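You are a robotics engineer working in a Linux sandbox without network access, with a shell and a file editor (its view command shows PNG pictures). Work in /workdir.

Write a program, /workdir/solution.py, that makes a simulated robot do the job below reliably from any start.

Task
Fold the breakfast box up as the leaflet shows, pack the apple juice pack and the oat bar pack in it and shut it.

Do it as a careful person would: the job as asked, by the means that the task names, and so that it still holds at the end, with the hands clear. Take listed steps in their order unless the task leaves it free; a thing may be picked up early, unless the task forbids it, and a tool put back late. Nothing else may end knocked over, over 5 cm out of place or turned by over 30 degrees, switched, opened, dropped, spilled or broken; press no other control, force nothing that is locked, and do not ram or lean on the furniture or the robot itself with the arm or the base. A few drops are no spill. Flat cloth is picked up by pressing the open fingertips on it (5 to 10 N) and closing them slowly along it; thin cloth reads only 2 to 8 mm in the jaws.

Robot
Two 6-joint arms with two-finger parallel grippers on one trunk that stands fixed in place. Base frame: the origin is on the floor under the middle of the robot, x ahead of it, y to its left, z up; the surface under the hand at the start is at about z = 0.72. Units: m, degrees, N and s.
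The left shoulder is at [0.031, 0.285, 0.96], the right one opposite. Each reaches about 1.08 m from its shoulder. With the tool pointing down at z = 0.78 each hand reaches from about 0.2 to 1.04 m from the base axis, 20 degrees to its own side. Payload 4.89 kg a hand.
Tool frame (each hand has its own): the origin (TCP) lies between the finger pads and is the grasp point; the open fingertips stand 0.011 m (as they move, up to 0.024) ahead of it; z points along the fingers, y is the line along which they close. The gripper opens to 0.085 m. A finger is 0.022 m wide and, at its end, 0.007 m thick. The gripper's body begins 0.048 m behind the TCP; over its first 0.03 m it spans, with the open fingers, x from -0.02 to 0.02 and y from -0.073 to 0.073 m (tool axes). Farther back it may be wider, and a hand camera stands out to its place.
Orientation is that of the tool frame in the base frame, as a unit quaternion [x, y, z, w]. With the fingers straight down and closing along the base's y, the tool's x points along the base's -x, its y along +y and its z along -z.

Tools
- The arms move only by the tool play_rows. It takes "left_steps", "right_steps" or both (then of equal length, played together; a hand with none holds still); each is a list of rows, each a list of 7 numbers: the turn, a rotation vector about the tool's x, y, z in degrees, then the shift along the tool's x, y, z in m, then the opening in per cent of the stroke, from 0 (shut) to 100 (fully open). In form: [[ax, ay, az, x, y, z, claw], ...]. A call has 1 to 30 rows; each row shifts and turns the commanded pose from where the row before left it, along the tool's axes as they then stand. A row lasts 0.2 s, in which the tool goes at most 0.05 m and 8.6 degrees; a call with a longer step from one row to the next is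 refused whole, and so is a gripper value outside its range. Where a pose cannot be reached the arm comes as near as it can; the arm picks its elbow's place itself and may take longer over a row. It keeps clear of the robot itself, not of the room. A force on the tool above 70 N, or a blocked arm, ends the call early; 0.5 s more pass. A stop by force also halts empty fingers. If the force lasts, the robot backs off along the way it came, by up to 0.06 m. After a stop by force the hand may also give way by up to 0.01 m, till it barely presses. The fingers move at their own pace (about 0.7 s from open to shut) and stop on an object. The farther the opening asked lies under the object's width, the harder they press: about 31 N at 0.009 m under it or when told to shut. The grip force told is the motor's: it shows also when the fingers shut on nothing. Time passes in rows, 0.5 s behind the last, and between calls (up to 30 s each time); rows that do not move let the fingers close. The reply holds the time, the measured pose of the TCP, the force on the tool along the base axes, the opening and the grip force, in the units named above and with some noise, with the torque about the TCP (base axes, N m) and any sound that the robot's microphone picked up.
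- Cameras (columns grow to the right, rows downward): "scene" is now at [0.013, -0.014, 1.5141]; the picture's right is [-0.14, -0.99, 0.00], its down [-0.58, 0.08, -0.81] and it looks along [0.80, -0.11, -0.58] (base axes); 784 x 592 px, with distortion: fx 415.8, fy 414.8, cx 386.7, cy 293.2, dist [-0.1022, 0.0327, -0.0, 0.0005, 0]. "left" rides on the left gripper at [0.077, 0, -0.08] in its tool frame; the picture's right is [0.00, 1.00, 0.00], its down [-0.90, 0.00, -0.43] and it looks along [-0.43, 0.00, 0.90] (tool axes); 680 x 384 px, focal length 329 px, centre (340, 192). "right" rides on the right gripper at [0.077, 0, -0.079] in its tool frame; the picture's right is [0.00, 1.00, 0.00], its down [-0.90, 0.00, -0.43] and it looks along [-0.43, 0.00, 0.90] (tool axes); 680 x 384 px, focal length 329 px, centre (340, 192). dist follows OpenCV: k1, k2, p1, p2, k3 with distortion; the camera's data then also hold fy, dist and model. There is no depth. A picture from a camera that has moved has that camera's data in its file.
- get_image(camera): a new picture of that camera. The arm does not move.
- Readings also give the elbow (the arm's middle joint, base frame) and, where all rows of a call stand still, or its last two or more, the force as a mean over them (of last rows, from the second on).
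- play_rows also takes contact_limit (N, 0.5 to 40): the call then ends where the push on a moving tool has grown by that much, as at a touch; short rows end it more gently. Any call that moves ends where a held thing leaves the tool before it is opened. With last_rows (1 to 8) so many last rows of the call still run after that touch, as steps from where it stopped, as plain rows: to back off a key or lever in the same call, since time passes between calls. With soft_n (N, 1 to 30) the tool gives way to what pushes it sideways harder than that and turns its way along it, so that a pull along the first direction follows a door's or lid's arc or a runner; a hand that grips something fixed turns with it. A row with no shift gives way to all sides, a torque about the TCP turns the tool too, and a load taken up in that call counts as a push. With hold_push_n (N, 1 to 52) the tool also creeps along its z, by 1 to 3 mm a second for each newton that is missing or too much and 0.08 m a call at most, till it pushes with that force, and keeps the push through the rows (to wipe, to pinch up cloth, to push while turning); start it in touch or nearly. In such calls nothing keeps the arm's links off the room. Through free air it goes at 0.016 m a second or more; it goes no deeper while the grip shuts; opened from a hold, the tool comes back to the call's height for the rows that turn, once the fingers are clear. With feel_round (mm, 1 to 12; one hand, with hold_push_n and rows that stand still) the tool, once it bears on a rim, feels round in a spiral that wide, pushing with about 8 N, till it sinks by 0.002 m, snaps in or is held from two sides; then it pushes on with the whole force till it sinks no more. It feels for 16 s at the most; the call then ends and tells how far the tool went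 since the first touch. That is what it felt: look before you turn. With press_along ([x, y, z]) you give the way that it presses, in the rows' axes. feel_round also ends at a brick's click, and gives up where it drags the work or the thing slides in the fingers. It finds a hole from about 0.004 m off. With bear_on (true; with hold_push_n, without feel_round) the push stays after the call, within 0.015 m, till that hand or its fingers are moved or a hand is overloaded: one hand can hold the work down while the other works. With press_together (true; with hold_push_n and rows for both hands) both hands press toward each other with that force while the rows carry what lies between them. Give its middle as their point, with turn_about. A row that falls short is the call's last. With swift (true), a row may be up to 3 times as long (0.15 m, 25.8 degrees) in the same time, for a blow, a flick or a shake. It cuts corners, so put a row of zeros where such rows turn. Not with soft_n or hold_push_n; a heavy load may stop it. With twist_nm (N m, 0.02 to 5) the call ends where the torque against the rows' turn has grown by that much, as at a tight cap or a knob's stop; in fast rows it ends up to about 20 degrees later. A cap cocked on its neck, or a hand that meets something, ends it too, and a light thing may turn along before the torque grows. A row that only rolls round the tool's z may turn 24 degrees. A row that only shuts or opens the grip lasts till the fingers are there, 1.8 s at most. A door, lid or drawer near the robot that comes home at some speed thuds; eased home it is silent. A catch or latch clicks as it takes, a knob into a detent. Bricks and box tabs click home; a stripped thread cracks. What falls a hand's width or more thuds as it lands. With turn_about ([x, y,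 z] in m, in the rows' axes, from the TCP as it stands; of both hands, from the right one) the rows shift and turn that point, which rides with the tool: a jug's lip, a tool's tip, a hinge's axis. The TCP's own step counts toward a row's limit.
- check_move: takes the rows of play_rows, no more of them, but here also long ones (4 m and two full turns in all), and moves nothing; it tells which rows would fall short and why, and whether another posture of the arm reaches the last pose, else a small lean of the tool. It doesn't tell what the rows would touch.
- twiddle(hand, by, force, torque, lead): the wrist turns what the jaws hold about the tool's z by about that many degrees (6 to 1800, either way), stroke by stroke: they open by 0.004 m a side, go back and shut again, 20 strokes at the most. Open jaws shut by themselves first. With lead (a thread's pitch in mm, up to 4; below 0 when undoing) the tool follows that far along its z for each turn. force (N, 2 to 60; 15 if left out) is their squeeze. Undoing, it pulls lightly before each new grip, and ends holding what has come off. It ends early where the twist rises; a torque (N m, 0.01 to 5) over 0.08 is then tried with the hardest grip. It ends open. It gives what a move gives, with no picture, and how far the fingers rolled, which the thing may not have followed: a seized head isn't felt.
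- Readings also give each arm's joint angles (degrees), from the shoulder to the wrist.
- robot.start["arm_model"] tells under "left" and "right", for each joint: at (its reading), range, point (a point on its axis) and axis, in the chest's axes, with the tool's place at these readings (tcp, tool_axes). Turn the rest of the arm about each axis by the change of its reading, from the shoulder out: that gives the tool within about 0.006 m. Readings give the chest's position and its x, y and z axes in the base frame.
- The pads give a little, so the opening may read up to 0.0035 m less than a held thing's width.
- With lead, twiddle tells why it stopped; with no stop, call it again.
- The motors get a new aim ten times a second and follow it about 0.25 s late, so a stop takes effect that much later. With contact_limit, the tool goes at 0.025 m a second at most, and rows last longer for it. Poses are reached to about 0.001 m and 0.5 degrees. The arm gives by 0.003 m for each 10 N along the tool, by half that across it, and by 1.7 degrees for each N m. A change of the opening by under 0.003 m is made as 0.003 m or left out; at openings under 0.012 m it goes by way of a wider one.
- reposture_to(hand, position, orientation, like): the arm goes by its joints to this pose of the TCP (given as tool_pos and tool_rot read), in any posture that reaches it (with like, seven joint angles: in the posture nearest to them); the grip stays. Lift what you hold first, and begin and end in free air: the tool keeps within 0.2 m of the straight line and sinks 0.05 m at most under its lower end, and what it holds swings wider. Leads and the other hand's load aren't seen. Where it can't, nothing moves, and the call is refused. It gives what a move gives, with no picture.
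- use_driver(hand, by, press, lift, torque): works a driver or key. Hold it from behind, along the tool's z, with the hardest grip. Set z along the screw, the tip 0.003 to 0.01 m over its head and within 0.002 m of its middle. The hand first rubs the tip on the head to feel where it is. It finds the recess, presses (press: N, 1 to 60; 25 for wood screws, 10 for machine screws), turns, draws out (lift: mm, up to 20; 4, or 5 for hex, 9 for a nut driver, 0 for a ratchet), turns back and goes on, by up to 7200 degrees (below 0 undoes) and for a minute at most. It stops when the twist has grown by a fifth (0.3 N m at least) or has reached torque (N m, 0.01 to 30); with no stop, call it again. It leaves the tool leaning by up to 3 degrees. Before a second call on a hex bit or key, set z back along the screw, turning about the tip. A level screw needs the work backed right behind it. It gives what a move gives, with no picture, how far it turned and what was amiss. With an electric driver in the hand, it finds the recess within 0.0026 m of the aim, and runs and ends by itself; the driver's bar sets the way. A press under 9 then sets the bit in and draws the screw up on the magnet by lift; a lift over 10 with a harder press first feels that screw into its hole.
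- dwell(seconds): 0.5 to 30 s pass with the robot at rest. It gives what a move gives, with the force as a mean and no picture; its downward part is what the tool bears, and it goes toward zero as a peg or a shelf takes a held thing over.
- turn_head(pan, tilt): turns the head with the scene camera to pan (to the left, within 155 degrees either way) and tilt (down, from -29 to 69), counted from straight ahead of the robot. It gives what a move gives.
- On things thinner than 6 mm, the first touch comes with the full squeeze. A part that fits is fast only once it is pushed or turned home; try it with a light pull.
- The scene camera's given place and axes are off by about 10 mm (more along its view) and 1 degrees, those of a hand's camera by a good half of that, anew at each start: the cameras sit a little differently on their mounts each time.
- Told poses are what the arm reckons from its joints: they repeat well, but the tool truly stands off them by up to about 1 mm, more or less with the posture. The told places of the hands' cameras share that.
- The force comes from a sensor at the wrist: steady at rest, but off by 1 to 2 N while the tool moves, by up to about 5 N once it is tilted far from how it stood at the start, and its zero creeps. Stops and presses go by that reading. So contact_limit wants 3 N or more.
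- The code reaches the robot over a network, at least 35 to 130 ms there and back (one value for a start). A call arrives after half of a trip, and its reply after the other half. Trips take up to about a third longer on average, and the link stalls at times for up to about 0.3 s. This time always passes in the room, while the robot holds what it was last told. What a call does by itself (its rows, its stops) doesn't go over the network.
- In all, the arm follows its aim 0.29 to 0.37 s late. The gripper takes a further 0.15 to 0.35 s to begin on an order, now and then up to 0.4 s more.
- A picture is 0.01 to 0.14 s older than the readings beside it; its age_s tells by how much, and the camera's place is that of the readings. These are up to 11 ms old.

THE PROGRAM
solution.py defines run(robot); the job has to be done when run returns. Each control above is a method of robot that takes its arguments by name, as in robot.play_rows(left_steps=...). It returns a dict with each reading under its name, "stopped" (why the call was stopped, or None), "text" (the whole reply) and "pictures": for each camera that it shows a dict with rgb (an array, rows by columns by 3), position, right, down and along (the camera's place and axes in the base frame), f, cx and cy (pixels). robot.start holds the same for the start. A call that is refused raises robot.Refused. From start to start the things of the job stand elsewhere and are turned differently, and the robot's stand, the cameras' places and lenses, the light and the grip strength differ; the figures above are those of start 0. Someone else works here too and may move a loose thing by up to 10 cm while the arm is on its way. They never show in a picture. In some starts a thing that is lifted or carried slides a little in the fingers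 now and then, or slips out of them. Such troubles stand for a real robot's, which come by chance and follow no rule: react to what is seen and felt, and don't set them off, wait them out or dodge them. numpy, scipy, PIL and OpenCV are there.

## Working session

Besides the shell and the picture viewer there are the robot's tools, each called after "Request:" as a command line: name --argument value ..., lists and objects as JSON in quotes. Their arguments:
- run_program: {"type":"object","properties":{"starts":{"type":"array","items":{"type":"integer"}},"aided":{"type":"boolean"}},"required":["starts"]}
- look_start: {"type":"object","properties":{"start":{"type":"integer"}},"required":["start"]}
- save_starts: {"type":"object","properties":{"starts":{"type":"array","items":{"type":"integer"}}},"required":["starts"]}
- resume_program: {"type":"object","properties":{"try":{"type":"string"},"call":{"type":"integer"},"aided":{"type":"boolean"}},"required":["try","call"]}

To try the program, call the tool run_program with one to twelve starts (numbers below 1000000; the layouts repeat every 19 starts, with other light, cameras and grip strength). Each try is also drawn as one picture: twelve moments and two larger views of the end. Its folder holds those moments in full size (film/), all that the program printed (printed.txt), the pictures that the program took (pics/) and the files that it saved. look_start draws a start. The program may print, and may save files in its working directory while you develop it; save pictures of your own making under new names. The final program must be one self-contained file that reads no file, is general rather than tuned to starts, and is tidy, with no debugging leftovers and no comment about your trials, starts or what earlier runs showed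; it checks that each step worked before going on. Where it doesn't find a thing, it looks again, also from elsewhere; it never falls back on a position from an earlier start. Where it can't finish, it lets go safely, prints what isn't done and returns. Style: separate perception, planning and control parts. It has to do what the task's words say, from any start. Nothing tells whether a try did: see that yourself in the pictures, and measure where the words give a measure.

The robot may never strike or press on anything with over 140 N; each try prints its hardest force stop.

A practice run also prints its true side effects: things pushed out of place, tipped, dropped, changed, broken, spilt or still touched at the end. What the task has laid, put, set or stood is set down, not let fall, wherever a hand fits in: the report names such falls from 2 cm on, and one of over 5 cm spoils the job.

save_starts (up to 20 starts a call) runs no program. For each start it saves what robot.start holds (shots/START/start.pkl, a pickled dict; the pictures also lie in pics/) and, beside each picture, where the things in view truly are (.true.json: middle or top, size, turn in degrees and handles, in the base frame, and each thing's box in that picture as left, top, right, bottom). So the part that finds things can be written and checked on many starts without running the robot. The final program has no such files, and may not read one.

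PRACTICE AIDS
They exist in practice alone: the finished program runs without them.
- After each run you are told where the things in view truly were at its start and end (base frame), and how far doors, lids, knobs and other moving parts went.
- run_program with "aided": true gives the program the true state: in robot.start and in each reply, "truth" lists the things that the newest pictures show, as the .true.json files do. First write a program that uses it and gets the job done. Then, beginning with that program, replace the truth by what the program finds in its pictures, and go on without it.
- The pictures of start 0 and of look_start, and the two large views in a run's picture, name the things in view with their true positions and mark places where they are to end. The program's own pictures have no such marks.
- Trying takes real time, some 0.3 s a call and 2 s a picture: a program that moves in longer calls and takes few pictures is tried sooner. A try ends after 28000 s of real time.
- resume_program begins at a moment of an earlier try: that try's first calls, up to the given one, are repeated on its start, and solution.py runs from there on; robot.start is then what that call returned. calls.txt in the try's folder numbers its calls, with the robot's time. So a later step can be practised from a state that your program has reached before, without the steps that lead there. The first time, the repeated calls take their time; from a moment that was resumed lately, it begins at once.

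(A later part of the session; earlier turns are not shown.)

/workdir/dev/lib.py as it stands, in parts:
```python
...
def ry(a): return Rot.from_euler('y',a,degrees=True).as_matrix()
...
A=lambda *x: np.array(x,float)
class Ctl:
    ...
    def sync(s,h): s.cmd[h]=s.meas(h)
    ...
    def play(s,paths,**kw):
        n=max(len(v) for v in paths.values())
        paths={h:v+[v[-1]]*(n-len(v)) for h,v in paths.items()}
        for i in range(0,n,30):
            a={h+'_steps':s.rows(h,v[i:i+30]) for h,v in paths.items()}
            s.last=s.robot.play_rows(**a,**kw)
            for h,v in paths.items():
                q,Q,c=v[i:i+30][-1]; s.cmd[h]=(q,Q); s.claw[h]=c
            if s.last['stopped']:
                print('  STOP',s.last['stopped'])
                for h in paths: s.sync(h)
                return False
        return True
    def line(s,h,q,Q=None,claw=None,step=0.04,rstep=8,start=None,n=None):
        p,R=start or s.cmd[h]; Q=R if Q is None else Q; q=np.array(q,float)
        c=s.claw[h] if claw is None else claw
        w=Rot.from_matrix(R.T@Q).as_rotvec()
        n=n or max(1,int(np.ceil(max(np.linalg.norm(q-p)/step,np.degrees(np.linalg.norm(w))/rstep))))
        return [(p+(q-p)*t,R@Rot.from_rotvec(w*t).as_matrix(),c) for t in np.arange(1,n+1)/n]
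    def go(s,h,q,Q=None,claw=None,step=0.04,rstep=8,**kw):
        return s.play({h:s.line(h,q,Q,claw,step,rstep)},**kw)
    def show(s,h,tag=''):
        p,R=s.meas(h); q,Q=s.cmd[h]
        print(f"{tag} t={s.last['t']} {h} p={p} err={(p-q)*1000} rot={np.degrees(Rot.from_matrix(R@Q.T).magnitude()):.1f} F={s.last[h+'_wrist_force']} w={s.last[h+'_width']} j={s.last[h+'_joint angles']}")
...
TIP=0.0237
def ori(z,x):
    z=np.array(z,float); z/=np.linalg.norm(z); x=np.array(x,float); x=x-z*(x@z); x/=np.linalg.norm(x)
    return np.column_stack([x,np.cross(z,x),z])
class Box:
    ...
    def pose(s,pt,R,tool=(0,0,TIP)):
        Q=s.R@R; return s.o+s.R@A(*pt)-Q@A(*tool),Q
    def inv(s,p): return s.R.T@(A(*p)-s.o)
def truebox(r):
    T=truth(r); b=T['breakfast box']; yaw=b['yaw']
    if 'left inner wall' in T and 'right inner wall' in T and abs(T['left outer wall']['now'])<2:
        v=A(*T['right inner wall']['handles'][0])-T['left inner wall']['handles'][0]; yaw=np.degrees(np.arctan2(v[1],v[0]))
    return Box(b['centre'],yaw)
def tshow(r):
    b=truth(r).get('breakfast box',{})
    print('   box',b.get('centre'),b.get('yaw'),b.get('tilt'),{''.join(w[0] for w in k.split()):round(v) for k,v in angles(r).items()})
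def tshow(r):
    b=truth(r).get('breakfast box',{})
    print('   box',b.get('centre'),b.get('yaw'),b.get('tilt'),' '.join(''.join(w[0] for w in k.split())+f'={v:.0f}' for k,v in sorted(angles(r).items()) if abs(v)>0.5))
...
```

View /workdir/tmp/a.png

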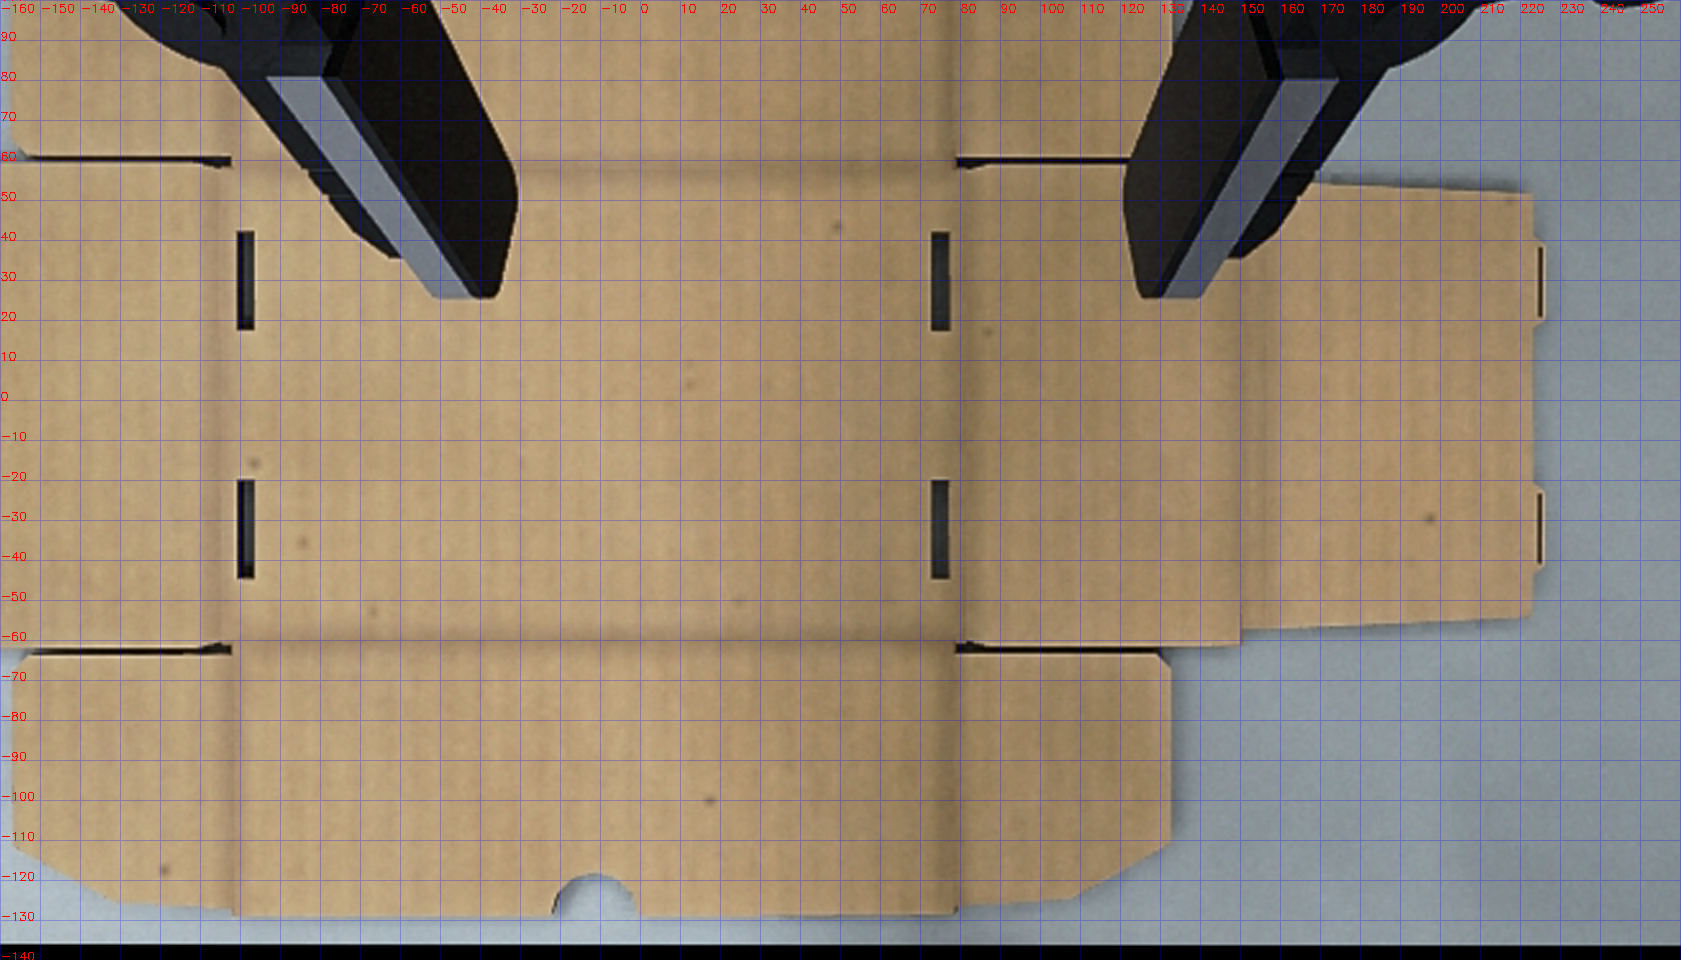

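View /workdir/tmp/b.png

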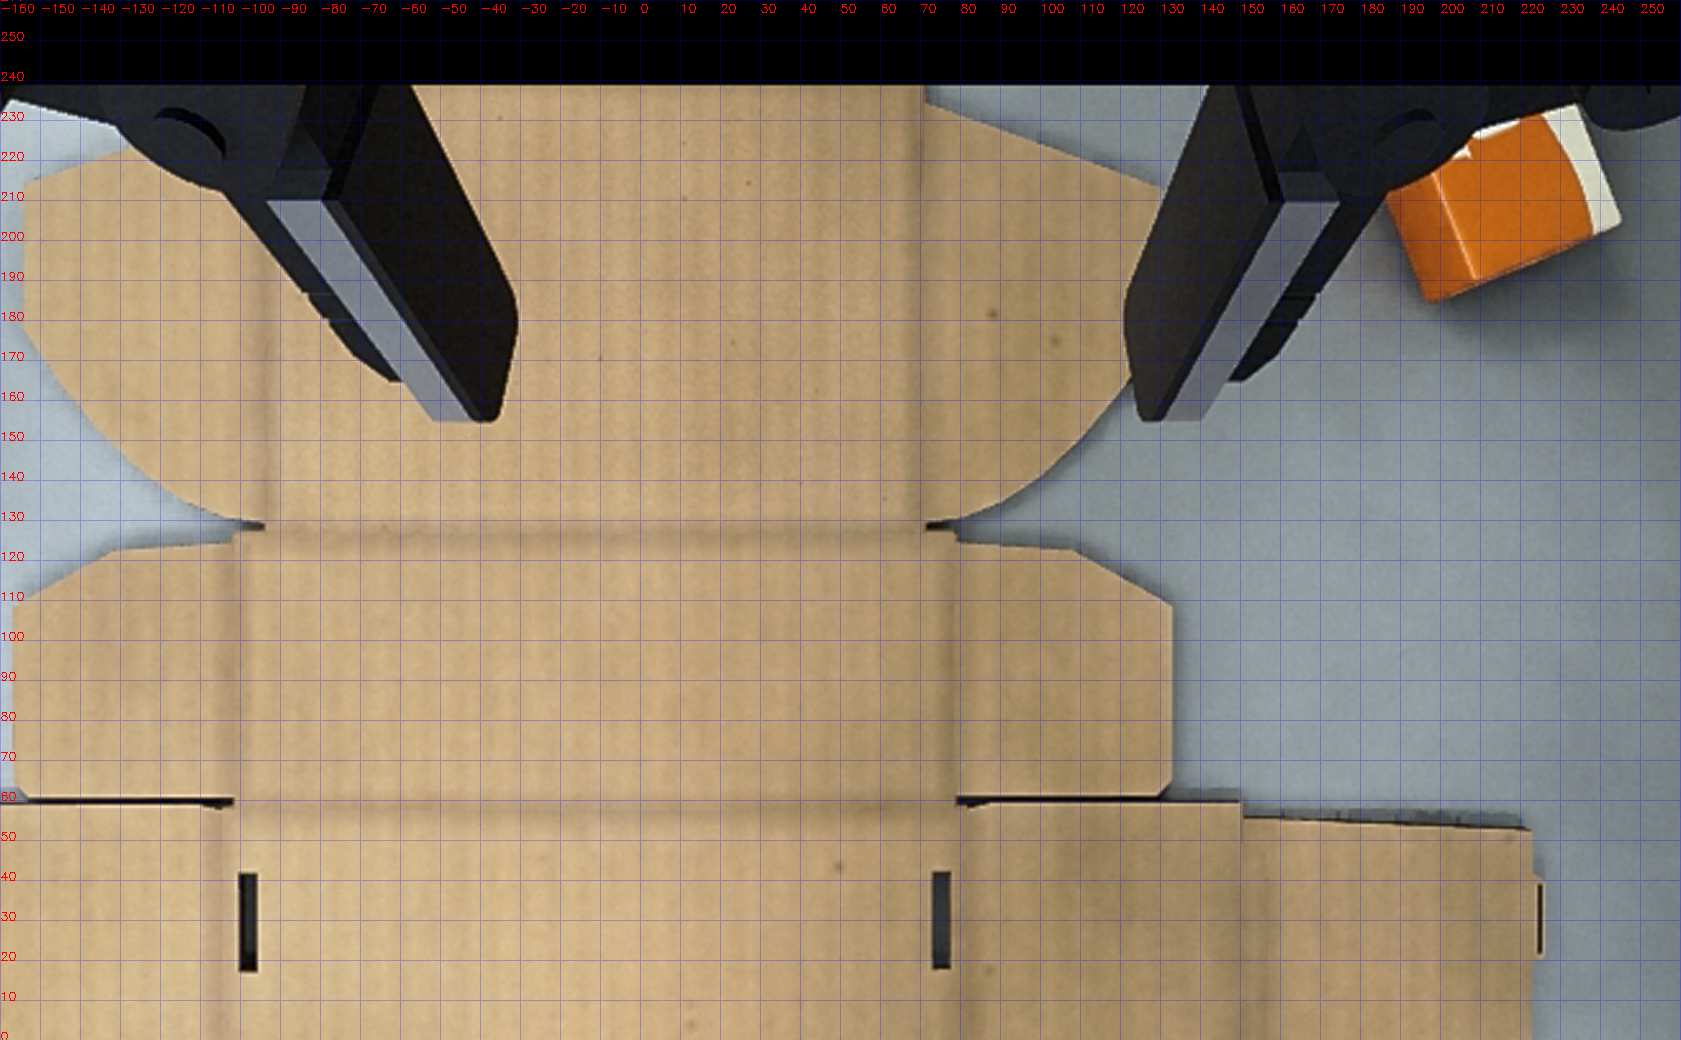

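```bash
cd /workdir && python3 - <<'EOF'
s=open('dev/lib.py').read()
s=s.replace("""            if s.last['stopped']:
                print('  STOP',s.last['stopped'])
""","""            for l in s.last['text'].split('\\n'):
                if l.split(':')[0] not in s.last and not l.startswith('stopped'): print('  NOTE',l)
            for k in s.last:
                if 'sound' in k or 'hear' in k: print('  SOUND',k,s.last[k])
            if s.last['stopped']:
                print('  STOP',s.last['stopped'][:90])
""")
s+='''
def hold(c,B,h,pt,R,claw=0,tool=(0,0,TIP),force=20):
    c.go(h,*B.pose([pt[0],pt[1],0.015],R,tool),claw=claw)
    c.go(h,*B.pose([pt[0],pt[1],-0.002],R,tool),step=0.004,contact_limit=4)
    c.last=c.robot.play_rows(**{h+'_steps':[[0]*6+[claw]]*5},hold_push_n=force,bear_on=True,press_along=list(c.cmd[h][1].T@A(0,0,-1))); c.sync(h); c.show(h,'hold')
'''
open('dev/lib.py','w').write(s)
EOF
cat > solution.py <<'EOF'
import sys,os,time,pickle
sys.path.insert(0,'/workdir/dev')
from lib import *
def run(robot):
    c=Ctl(robot)
    B=truebox(robot.start)
    D=ori([0,0,-1],[0,-1,0])     # closing along box X
    F=(0,np.sign(-D[0,1])*0.0065,TIP)
    RL=ry(-20)@ori([0,0,-1],[-1,0,0])
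    c.play({'left':c.line('left',*B.pose([-0.04,0.0,0.04],RL),claw=0),'right':c.line('right',*B.pose([0.245,0,0.03],D,F),claw=0)})
    hold(c,B,'left',[-0.04,0],RL)
    def lift(D,F,hinge,out,L,side,ths):
        hinge=A(*hinge); out=A(*out)
        def P(th,r,z0=0,D=D,F=F):
            t=np.radians(th); return (*B.pose(hinge+out*r*np.cos(t)+A(0,0,z0+r*np.sin(t)),D,F),0)
        c.go('right',*P(0,L+0.008,0.006)[:2])
        c.go('right',*P(0,L+0.008,-0.003)[:2],step=0.002,contact_limit=3)
        z0=B.inv(c.cmd['right'][0]+c.cmd['right'][1]@A(*F))[2]; print('z0',z0)
        z0+=0.0001
        c.go('right',*P(0,L-0.006,z0)[:2],step=0.002,contact_limit=3); c.show('right')
        Lm=(B.inv(c.cmd['right'][0]+c.cmd['right'][1]@A(*F))-hinge)@out; print('L',Lm)
        c.play({'right':[P(0,Lm-0.003,z0)]+[P(t,Lm-0.003,z0) for t in ths]}); c.show('right'); tshow(c.last)
        robot.get_image(camera='right')
        c.play({'right':[P(ths[-1],Lm+0.012,z0)]}); c.show('right'); tshow(c.last)
        return P
    P=lift(D,F,[0.0932,0,0],[1,0,0],0.141,1,(1.5,4,8,12,16,20))
    c.go('right',*B.pose([0.25,0,0.1],D,F))
    D2=ori([0,0,-1],[1,0,0]); F2=(0,np.sign(-D2[1,1])*0.0065,TIP)
    c.go('right',*B.pose([0.03,0.32,0.1],D2,F2))
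    P=lift(D2,F2,[0.03,0.059,0],[0,1,0],0.245,1,(1,2.5,5,8,11,14))
    tshow(robot.get_image(camera='scene'))
EOF
```

```text
(no output)
```

Request:
run_program --starts '[17]' --aided true

```text
start 17: the program crashed; ended at 23 s after 16 calls; force stops 0; side effects: togo is still touched; togo flap is still touched; picture: runs/014_start17/film.png
truly, at the start (base frame, m): breakfast box middle [0.597, 0.054, 0.721], turned -90.0 degrees; apple juice pack middle [0.688, 0.334, 0.736], turned 81.0 degrees; breakfast box inside top [0.601, 0.054, 0.723], turned -90.0 degrees; oat bar pack middle [0.837, -0.156, 0.729], turned 22.0 degrees; green hopper middle [0.64, 0.515, 0.767], turned -83.0 degrees; breakfast box right inner wall middle [0.596, -0.149, 0.721], turned to 0.0 degrees (shut 90.0, open 0.0); breakfast box right wall top middle [0.596, -0.112, 0.721], turned to 0.0 degrees (shut 90.0, open 0.0); hopper lid middle [0.535, 0.5, 0.733], turned -80.0 degrees; breakfast box left inner wall middle [0.598, 0.257, 0.721], turned to 0.0 degrees (shut 90.0, open 0.0); breakfast box right outer wall middle [0.596, -0.074, 0.721], turned to -0.0 degrees (shut 90.0, open 0.0); chute middle [0.63, 0.62, 0.762], turned -85.0 degrees; breakfast box left wall top middle [0.598, 0.22, 0.721], turned to 0.0 degrees (shut 90.0, open 0.0); breakfast box right back ear middle [0.688, -0.063, 0.721], turned to 0.0 degrees (shut 90.0, open 0.0); breakfast box right front ear middle [0.504, -0.062, 0.721], turned to -0.0 degrees (shut 90.0, open 0.0); paddle wheel middle [0.531, 0.603, 0.738], turned 8.0 degrees; breakfast box left outer wall middle [0.598, 0.182, 0.721], turned to -0.0 degrees (shut 90.0, open 0.0)
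truly, at the end (base frame, m): breakfast box middle [0.597, 0.054, 0.721], turned -90.0 degrees; apple juice pack middle [0.688, 0.334, 0.736], turned 81.0 degrees; breakfast box inside top [0.601, 0.054, 0.723], turned -90.0 degrees; oat bar pack middle [0.837, -0.156, 0.729], turned 22.0 degrees; breakfast box tuck flap middle [0.871, 0.052, 0.721], turned to -0.0 degrees (shut 90.0, open 0.0); breakfast box left outer wall middle [0.598, 0.182, 0.721], turned to 0.0 degrees (shut 90.0, open 0.0); breakfast box right lid wing middle [0.782, -0.055, 0.722], turned to 0.0 degrees (shut 90.0, open 0.0); breakfast box back wall middle [0.691, 0.054, 0.721], turned to 0.0 degrees (shut 90.0, open 0.0); breakfast box front wall middle [0.504, 0.055, 0.722], turned to 0.0 degrees (shut 90.0, open 0.0); breakfast box lid middle [0.783, 0.053, 0.721], turned to -0.0 degrees (shut 90.0, open 0.0); breakfast box left back ear middle [0.69, 0.17, 0.722], turned to 0.0 degrees (shut 90.0, open 0.0); breakfast box left front ear middle [0.506, 0.171, 0.722], turned to 0.0 degrees (shut 90.0, open 0.0); breakfast box left wall top middle [0.598, 0.22, 0.721], turned to -0.0 degrees (shut 90.0, open 0.0); breakfast box left inner wall middle [0.598, 0.257, 0.721], turned to -0.0 degrees (shut 90.0, open 0.0); leaflet middle [1.03, -0.009, 0.853], turned -90.0 degrees; breakfast box right outer wall middle [0.596, -0.074, 0.721], turned to -0.0 degrees (shut 90.0, open 0.0)
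truly, parts that move: breakfast box right inner wall turns from 90 (shut) to 0 (open) degrees: 0 at the start, 0 to 0 on the way, -0 at the end; breakfast box right wall top turns from 90 (shut) to 0 (open) degrees: 0 at the start, 0 to 0 on the way, -0 at the end; breakfast box left inner wall turns from 90 (shut) to 0 (open) degrees: 0 at the start, 0 to 0 on the way, -0 at the end; breakfast box right outer wall turns from 90 (shut) to 0 (open) degrees: -0 at the start, -0 to -0 on the way, -0 at the end; breakfast box left wall top turns from 90 (shut) to 0 (open) degrees: 0 at the start, 0 to 0 on the way, -0 at the end; breakfast box right back ear turns from 90 (shut) to 0 (open) degrees: 0 at the start, 0 to 0 on the way, 0 at the end; breakfast box right front ear turns from 90 (shut) to 0 (open) degrees: -0 at the start, -0 to -0 on the way, 0 at the end; breakfast box left outer wall turns from 90 (shut) to 0 (open) degrees: -0 at the start, -0 to -0 on the way, 0 at the end
  STOP stopped in row 5 (left hand): the force on the tool changed by as much as was asked; the c
hold t=7.3 l p=[0.5978 0.102  0.7484] e=[0. 0. 0.] r=0.0 F=[-5.1, 0.5, 19.7] w=0.0
  STOP stopped in row 5 (right hand): the force on the tool changed by as much as was asked; the 
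z0 0.00010018959924162907
  STOP stopped in row 3 (right hand): the force on the tool changed by as much as was asked; the 
 t=11.1 r p=[ 0.5957 -0.1935  0.7441] e=[0. 0. 0.] r=0.0 F=[0.6, -0.3, -0.6] w=0.0
L 0.1478029650460283
 t=13.2 r p=[ 0.5961 -0.1826  0.7932] e=[ 0.1 -0.8 -0.2] r=0.2 F=[0.6, 0.4, 0.1] w=0.0
   box [0.597, 0.054, 0.721] -90.0 0 
 t=14.2 r p=[ 0.5954 -0.1961  0.798 ] e=[-0.5 -0.2 -0.6] r=0.2 F=[-0.1, 0.5, -0.4] w=0.0
   box [0.597, 0.054, 0.721] -90.0 0 
  STOP stopped in row 4 (right hand): the force on the tool changed by as much as was asked; the 
z0 0.0030020454750068204
  STOP stopped in row 3 (right hand): the force on the tool changed by as much as was asked; the 
 t=22.7 r p=[ 0.8729 -0.0056  0.7466] e=[0. 0. 0.] r=0.0 F=[0.4, 1.3, 0.9] w=0.0
L 0.2107877076150334
Traceback (most recent call last):
  File "solution.py", line 30, in run
    P=lift(D2,F2,[0.03,0.059,0],[0,1,0],0.245,1,(1,2.5,5,8,11,14))
  File "solution.py", line 22, in lift
    c.play({'right':[P(0,Lm-0.003,z0)]+[P(t,Lm-0.003,z0) for t in ths]}); c.show('right'); tshow(c.last)
    ~~~~~~^^^^^^^^^^^^^^^^^^^^^^^^^^^^^^^^^^^^^^^^^^^^^^^^^^^^^^^^^^^^^^
  File "/workdir/dev/lib.py", line 29, in play
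    s.last=s.robot.play_rows(**a,**kw)
           ~~~~~~~~~~~~~~~~~^^^^^^^^^^
Refused: row 1 steps farther than a row can; nothing moved
```

```bash
cd /workdir; ls; ls runs; cat dev/lib.py; cat solution.py; cat dev/mont.py
```

```text
dev
pics
runs
shots
solution.py
start0
tmp
002_start0
003_start17
004_start17
005_start17
006_start17
007_start17
008_start17
009_start17
010_start17
011_start17
012_start17
013_start17
014_start17
import numpy as np, time, os, sys
from scipy.spatial.transform import Rotation as Rot
np.set_printoptions(precision=4,suppress=True,linewidth=200)
def rx(a): return Rot.from_euler('x',a,degrees=True).as_matrix()
def ry(a): return Rot.from_euler('y',a,degrees=True).as_matrix()
def rz(a): return Rot.from_euler('z',a,degrees=True).as_matrix()
DOWN=np.diag([-1.,1,-1])
A=lambda *x: np.array(x,float)
class Ctl:
    def __init__(s,robot):
        s.robot=robot; s.last=robot.start; s.cmd={}; s.claw={}
        for h in ('left','right'):
            s.sync(h); s.claw[h]=float(np.clip(s.last[h+'_width']/0.085*100,0,100))
            if s.claw[h]<2: s.claw[h]=0.
            if s.claw[h]>98: s.claw[h]=100.
    def meas(s,h): return np.array(s.last[h+'_tool_pos']),Rot.from_quat(s.last[h+'_tool_rot']).as_matrix()
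    def sync(s,h): s.cmd[h]=s.meas(h)
    def rows(s,h,poses):
        p,R=s.cmd[h]; out=[]
        for q,Q,c in poses:
            out.append([*map(float,Rot.from_matrix(R.T@Q).as_rotvec(degrees=True)),*map(float,R.T@(q-p)),float(c)])
            p,R=q,Q
        return out
    def play(s,paths,**kw):
        n=max(len(v) for v in paths.values())
        paths={h:v+[v[-1]]*(n-len(v)) for h,v in paths.items()}
        for i in range(0,n,30):
            a={h+'_steps':s.rows(h,v[i:i+30]) for h,v in paths.items()}
            s.last=s.robot.play_rows(**a,**kw)
            for h,v in paths.items():
                q,Q,c=v[i:i+30][-1]; s.cmd[h]=(q,Q); s.claw[h]=c
            for l in s.last['text'].split('\n'):
                if l.split(':')[0] not in s.last and not l.startswith('stopped'): print('  NOTE',l)
            for k in s.last:
                if 'sound' in k or 'hear' in k: print('  SOUND',k,s.last[k])
            if s.last['stopped']:
                print('  STOP',s.last['stopped'][:90])
                for h in paths: s.sync(h)
                return False
        return True
    def line(s,h,q,Q=None,claw=None,step=0.04,rstep=8,start=None,n=None):
        p,R=start or s.cmd[h]; Q=R if Q is None else Q; q=np.array(q,float)
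        c=s.claw[h] if claw is None else claw
        w=Rot.from_matrix(R.T@Q).as_rotvec()
        n=n or max(1,int(np.ceil(max(np.linalg.norm(q-p)/step,np.degrees(np.linalg.norm(w))/rstep))))
        return [(p+(q-p)*t,R@Rot.from_rotvec(w*t).as_matrix(),c) for t in np.arange(1,n+1)/n]
    def go(s,h,q,Q=None,claw=None,step=0.04,rstep=8,**kw):
        return s.play({h:s.line(h,q,Q,claw,step,rstep)},**kw)
    def show(s,h,tag=''):
        p,R=s.meas(h); q,Q=s.cmd[h]
        print(f"{tag} t={s.last['t']} {h} p={p} err={(p-q)*1000} rot={np.degrees(Rot.from_matrix(R@Q.T).magnitude()):.1f} F={s.last[h+'_wrist_force']} w={s.last[h+'_width']} j={s.last[h+'_joint angles']}")
def truth(r):
    return {t['name'].replace('breakfast box ',''):t for t in r['truth']} if isinstance(r.get('truth'),list) else {t['name'].replace('breakfast box ',''):t for t in r['truth']['things']}
def angles(r):
    return {k:t['now'] for k,t in truth(r).items() if 'now' in t}
TIP=0.0237
def ori(z,x):
    z=np.array(z,float); z/=np.linalg.norm(z); x=np.array(x,float); x=x-z*(x@z); x/=np.linalg.norm(x)
    return np.column_stack([x,np.cross(z,x),z])
class Box:
    def __init__(s,c,yaw): s.o=A(c[0],c[1],0.72); s.R=rz(yaw)
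    def p(s,*v): return s.o+s.R@A(*v)
    def pose(s,pt,R,tool=(0,0,TIP)):
        Q=s.R@R; return s.o+s.R@A(*pt)-Q@A(*tool),Q
    def inv(s,p): return s.R.T@(A(*p)-s.o)
def truebox(r):
    T=truth(r); b=T['breakfast box']; yaw=b['yaw']
    if 'left inner wall' in T and 'right inner wall' in T and abs(T['left outer wall']['now'])<2:
        v=A(*T['right inner wall']['handles'][0])-T['left inner wall']['handles'][0]; yaw=np.degrees(np.arctan2(v[1],v[0]))
    return Box(b['centre'],yaw)
def tshow(r):
    b=truth(r).get('breakfast box',{})
    print('   box',b.get('centre'),b.get('yaw'),b.get('tilt'),{''.join(w[0] for w in k.split()):round(v) for k,v in angles(r).items()})
def tshow(r):
    b=truth(r).get('breakfast box',{})
    print('   box',b.get('centre'),b.get('yaw'),b.get('tilt'),' '.join(''.join(w[0] for w in k.split())+f'={v:.0f}' for k,v in sorted(angles(r).items()) if abs(v)>0.5))
def _show(s,h,tag=''):
    p,R=s.meas(h); q,Q=s.cmd[h]
    print(f"{tag} t={s.last['t']} {h[0]} p={p} e={((p-q)*1000).round(1)} r={np.degrees(Rot.from_matrix(R@Q.T).magnitude()):.1f} F={s.last[h+'_wrist_force']} w={s.last[h+'_width']}")
Ctl.show=_show

def hold(c,B,h,pt,R,claw=0,tool=(0,0,TIP),force=20):
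    c.go(h,*B.pose([pt[0],pt[1],0.015],R,tool),claw=claw)
    c.go(h,*B.pose([pt[0],pt[1],-0.002],R,tool),step=0.004,contact_limit=4)
    c.last=c.robot.play_rows(**{h+'_steps':[[0]*6+[claw]]*5},hold_push_n=force,bear_on=True,press_along=list(c.cmd[h][1].T@A(0,0,-1))); c.sync(h); c.show(h,'hold')
import sys,os,time,pickle
sys.path.insert(0,'/workdir/dev')
from lib import *
def run(robot):
    c=Ctl(robot)
    B=truebox(robot.start)
    D=ori([0,0,-1],[0,-1,0])     # closing along box X
    F=(0,np.sign(-D[0,1])*0.0065,TIP)
    RL=ry(-20)@ori([0,0,-1],[-1,0,0])
    c.play({'left':c.line('left',*B.pose([-0.04,0.0,0.04],RL),claw=0),'right':c.line('right',*B.pose([0.245,0,0.03],D,F),claw=0)})
    hold(c,B,'left',[-0.04,0],RL)
    def lift(D,F,hinge,out,L,side,ths):
        hinge=A(*hinge); out=A(*out)
        def P(th,r,z0=0,D=D,F=F):
            t=np.radians(th); return (*B.pose(hinge+out*r*np.cos(t)+A(0,0,z0+r*np.sin(t)),D,F),0)
        c.go('right',*P(0,L+0.008,0.006)[:2])
        c.go('right',*P(0,L+0.008,-0.003)[:2],step=0.002,contact_limit=3)
        z0=B.inv(c.cmd['right'][0]+c.cmd['right'][1]@A(*F))[2]; print('z0',z0)
        z0+=0.0001
        c.go('right',*P(0,L-0.006,z0)[:2],step=0.002,contact_limit=3); c.show('right')
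        Lm=(B.inv(c.cmd['right'][0]+c.cmd['right'][1]@A(*F))-hinge)@out; print('L',Lm)
        c.play({'right':[P(0,Lm-0.003,z0)]+[P(t,Lm-0.003,z0) for t in ths]}); c.show('right'); tshow(c.last)
        robot.get_image(camera='right')
        c.play({'right':[P(ths[-1],Lm+0.012,z0)]}); c.show('right'); tshow(c.last)
        return P
    P=lift(D,F,[0.0932,0,0],[1,0,0],0.141,1,(1.5,4,8,12,16,20))
    c.go('right',*B.pose([0.25,0,0.1],D,F))
    D2=ori([0,0,-1],[1,0,0]); F2=(0,np.sign(-D2[1,1])*0.0065,TIP)
    c.go('right',*B.pose([0.03,0.32,0.1],D2,F2))
    P=lift(D2,F2,[0.03,0.059,0],[0,1,0],0.245,1,(1,2.5,5,8,11,14))
    tshow(robot.get_image(camera='scene'))
import sys,glob,os
from PIL import Image, ImageDraw
run=sys.argv[1]
run=sorted(glob.glob(f'/workdir/runs/{run}*'))[-1]
fs=sorted(f for f in glob.glob(run+'/pics/*.png') if not os.path.basename(f).startswith('000'))
sel=sys.argv[2] if len(sys.argv)>2 else ':'
fs=eval(f'fs[{sel}]') if ':' in sel else [fs[int(i)] for i in sel.split(',')]
cols=int(sys.argv[3]) if len(sys.argv)>3 else 2
crop=eval(sys.argv[4]) if len(sys.argv)>4 else (242,200,542,370)
ims=[]
for f in fs:
    im=Image.open(f).convert('RGB')
    if 'scene' in f: im=im.crop(crop).resize((680,384),Image.LANCZOS)
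    else: im=im.rotate(180)
    ImageDraw.Draw(im).text((4,4),os.path.basename(f),fill=(255,255,0))
    ims.append(im)
rows=(len(ims)+cols-1)//cols
W=Image.new('RGB',(680*cols,384*rows))
for i,im in enumerate(ims): W.paste(im,((i%cols)*680,(i//cols)*384))
W.save('/workdir/tmp/a.png'); print([os.path.basename(f) for f in fs])
```

View /workdir/start0/pics/000_scene.png

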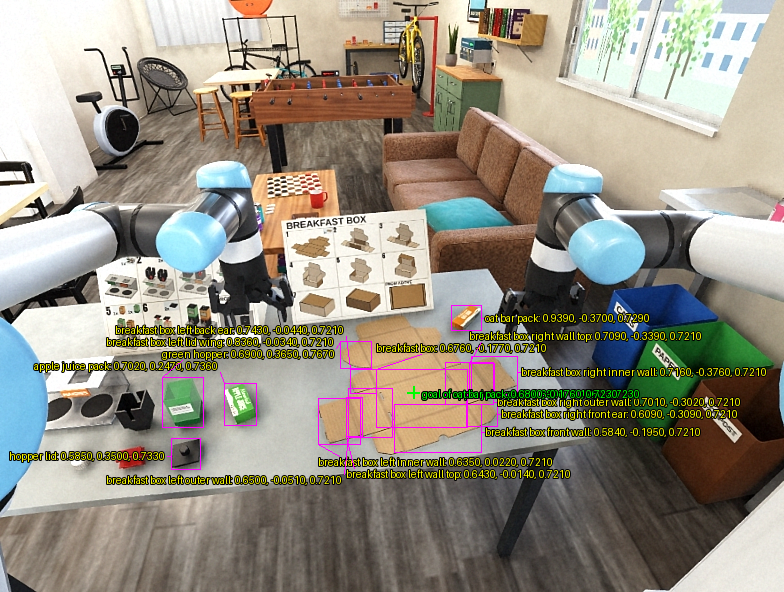

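```bash
cd /workdir; ls tmp pics | head -80; cat runs/002_start0/calls.txt | head -30; ls runs/002_start0 runs/002_start0/pics; python3 -c "
import json
t=json.load(open('shots/17/pics/000_scene.true.json'))
print(json.dumps(t)[:6000])
"
```

```text
pics:

tmp:
003.png
005.png
008.png
010.png
012.png
a.png
b.png
leaf.png
rect.py
scenes0.png
scenes12.png
scenes16.png
scenes4.png
scenes8.png
sil.py
top.py
tops.png
1 1.4 s reposture_to
2 3.7 s reposture_to
3 3.7 s get_image
4 4.9 s reposture_to
5 5.0 s get_image
6 6.0 s reposture_to
7 6.1 s get_image
8 8.6 s reposture_to
9 8.7 s get_image
10 10.5 s reposture_to
11 10.5 s get_image
12 11.8 s turn_head
13 11.8 s get_image
runs/002_start0:
calls.txt
film
film.png
pics
printed.txt
solution.py

runs/002_start0/pics:
000_left.json
000_left.png
000_right.json
000_right.png
000_scene.json
000_scene.png
003_right.json
003_right.png
005_right.json
005_right.png
008_right.json
008_right.png
010_right.json
010_right.png
012_right.json
012_right.png
015_scene.json
015_scene.png
{"time_s": 0.0, "things": [{"name": "breakfast box", "centre": [0.597, 0.054, 0.721], "size": [0.186, 0.118, 0.003], "yaw": -90.0, "tilt": 0, "foot_top_z": [0.72, 0.723], "box": [355, 306, 424, 344]}, {"name": "apple juice pack", "centre": [0.688, 0.334, 0.736], "size": [0.088, 0.047, 0.032], "yaw": 81.0, "tilt": 0, "foot_top_z": [0.72, 0.752], "box": [284, 282, 318, 304]}, {"name": "breakfast box inside", "top": [0.601, 0.054, 0.723], "size": [0.142, 0.091], "yaw": -90.0}, {"name": "oat bar pack", "centre": [0.837, -0.156, 0.729], "size": [0.104, 0.038, 0.018], "yaw": 22.0, "tilt": 0, "foot_top_z": [0.72, 0.738], "box": [449, 254, 473, 281]}, {"name": "green hopper", "centre": [0.64, 0.515, 0.767], "size": [0.056, 0.056, 0.095], "yaw": -83.0, "tilt": 0, "foot_top_z":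 [0.72, 0.815], "box": [218, 276, 250, 312]}, {"name": "breakfast box right inner wall", "centre": [0.596, -0.149, 0.721], "handles": [[0.596, -0.175, 0.721]], "moves": "turns", "axis": [-1.0, 0.01, 0.0], "pivot": [0.596, -0.115, 0.721], "now": 0.0, "shut_open": [90.0, 0.0], "box": [450, 312, 478, 345]}, {"name": "breakfast box right wall top", "centre": [0.596, -0.112, 0.721], "moves": "turns", "axis": [-1.0, 0.01, 0.0], "pivot": [0.596, -0.108, 0.721], "now": 0.0, "shut_open": [90.0, 0.0], "box": [448, 312, 452, 344]}, {"name": "hopper lid", "centre": [0.535, 0.5, 0.733], "size": [0.056, 0.056, 0.026], "yaw": -80.0, "tilt": 0, "foot_top_z": [0.72, 0.745], "box": [220, 323, 244, 341]}, {"name": "breakfast box left inner wall", "centre": [0.598, 0.257, 0.721], "handles": [[0.598, 0.283, 0.721]], "moves": "turns", "axis": [1.0, -0.01, 0.0], "pivot": [0.598, 0.223, 0.721], "now": 0.0, "shut_open": [90.0, 0.0], "box": [305, 306, 335, 337]}, {"name": "breakfast box right outer wall", "centre": [0.596, -0.074, 0.721], "moves": "turns", "axis": [-1.0, 0.01, 0.0], "pivot": [0.596, -0.039, 0.721], "now": -0.0, "shut_open": [90.0, 0.0], "box": [424, 309, 450, 345]}, {"name": "chute", "centre": [0.63, 0.62, 0.762], "size": [0.056, 0.056, 0.084], "yaw": -85.0, "tilt": 0, "foot_top_z": [0.72, 0.804], "box": [184, 280, 216, 310]}, {"name": "breakfast box left wall top", "centre": [0.598, 0.22, 0.721], "moves": "turns", "axis": [1.0, -0.01, 0.0], "pivot": [0.598, 0.216, 0.721], "now": 0.0, "shut_open": [90.0, 0.0], "box": [328, 306, 337, 337]}, {"name": "breakfast box right back ear", "centre": [0.688, -0.063, 0.721], "handles": [[0.684, -0.083, 0.721]], "moves": "turns", "axis": [-1.0, 0.01, 0.0], "pivot": [0.691, -0.036, 0.721], "now": 0.0, "shut_open": [90.0, 0.0], "box": [423, 292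, 442, 310]}, {"name": "breakfast box right front ear", "centre": [0.504, -0.062, 0.721], "handles": [[0.508, -0.082, 0.721]], "moves": "turns", "axis": [-1.0, 0.01, 0.0], "pivot": [0.502, -0.035, 0.721], "now": -0.0, "shut_open": [90.0, 0.0], "box": [422, 344, 443, 366]}, {"name": "paddle wheel", "centre": [0.531, 0.603, 0.738], "size": [0.04, 0.036, 0.078], "yaw": 8.0, "tilt": 90, "foot_top_z": [0.72, 0.756], "box": [183, 321, 210, 335]}, {"name": "breakfast box left outer wall", "centre": [0.598, 0.182, 0.721], "moves": "turns", "axis": [1.0, -0.01, 0.0], "pivot": [0.598, 0.147, 0.721], "now": -0.0, "shut_open": [90.0, 0.0], "box": [330, 305, 361, 340]}]}
```

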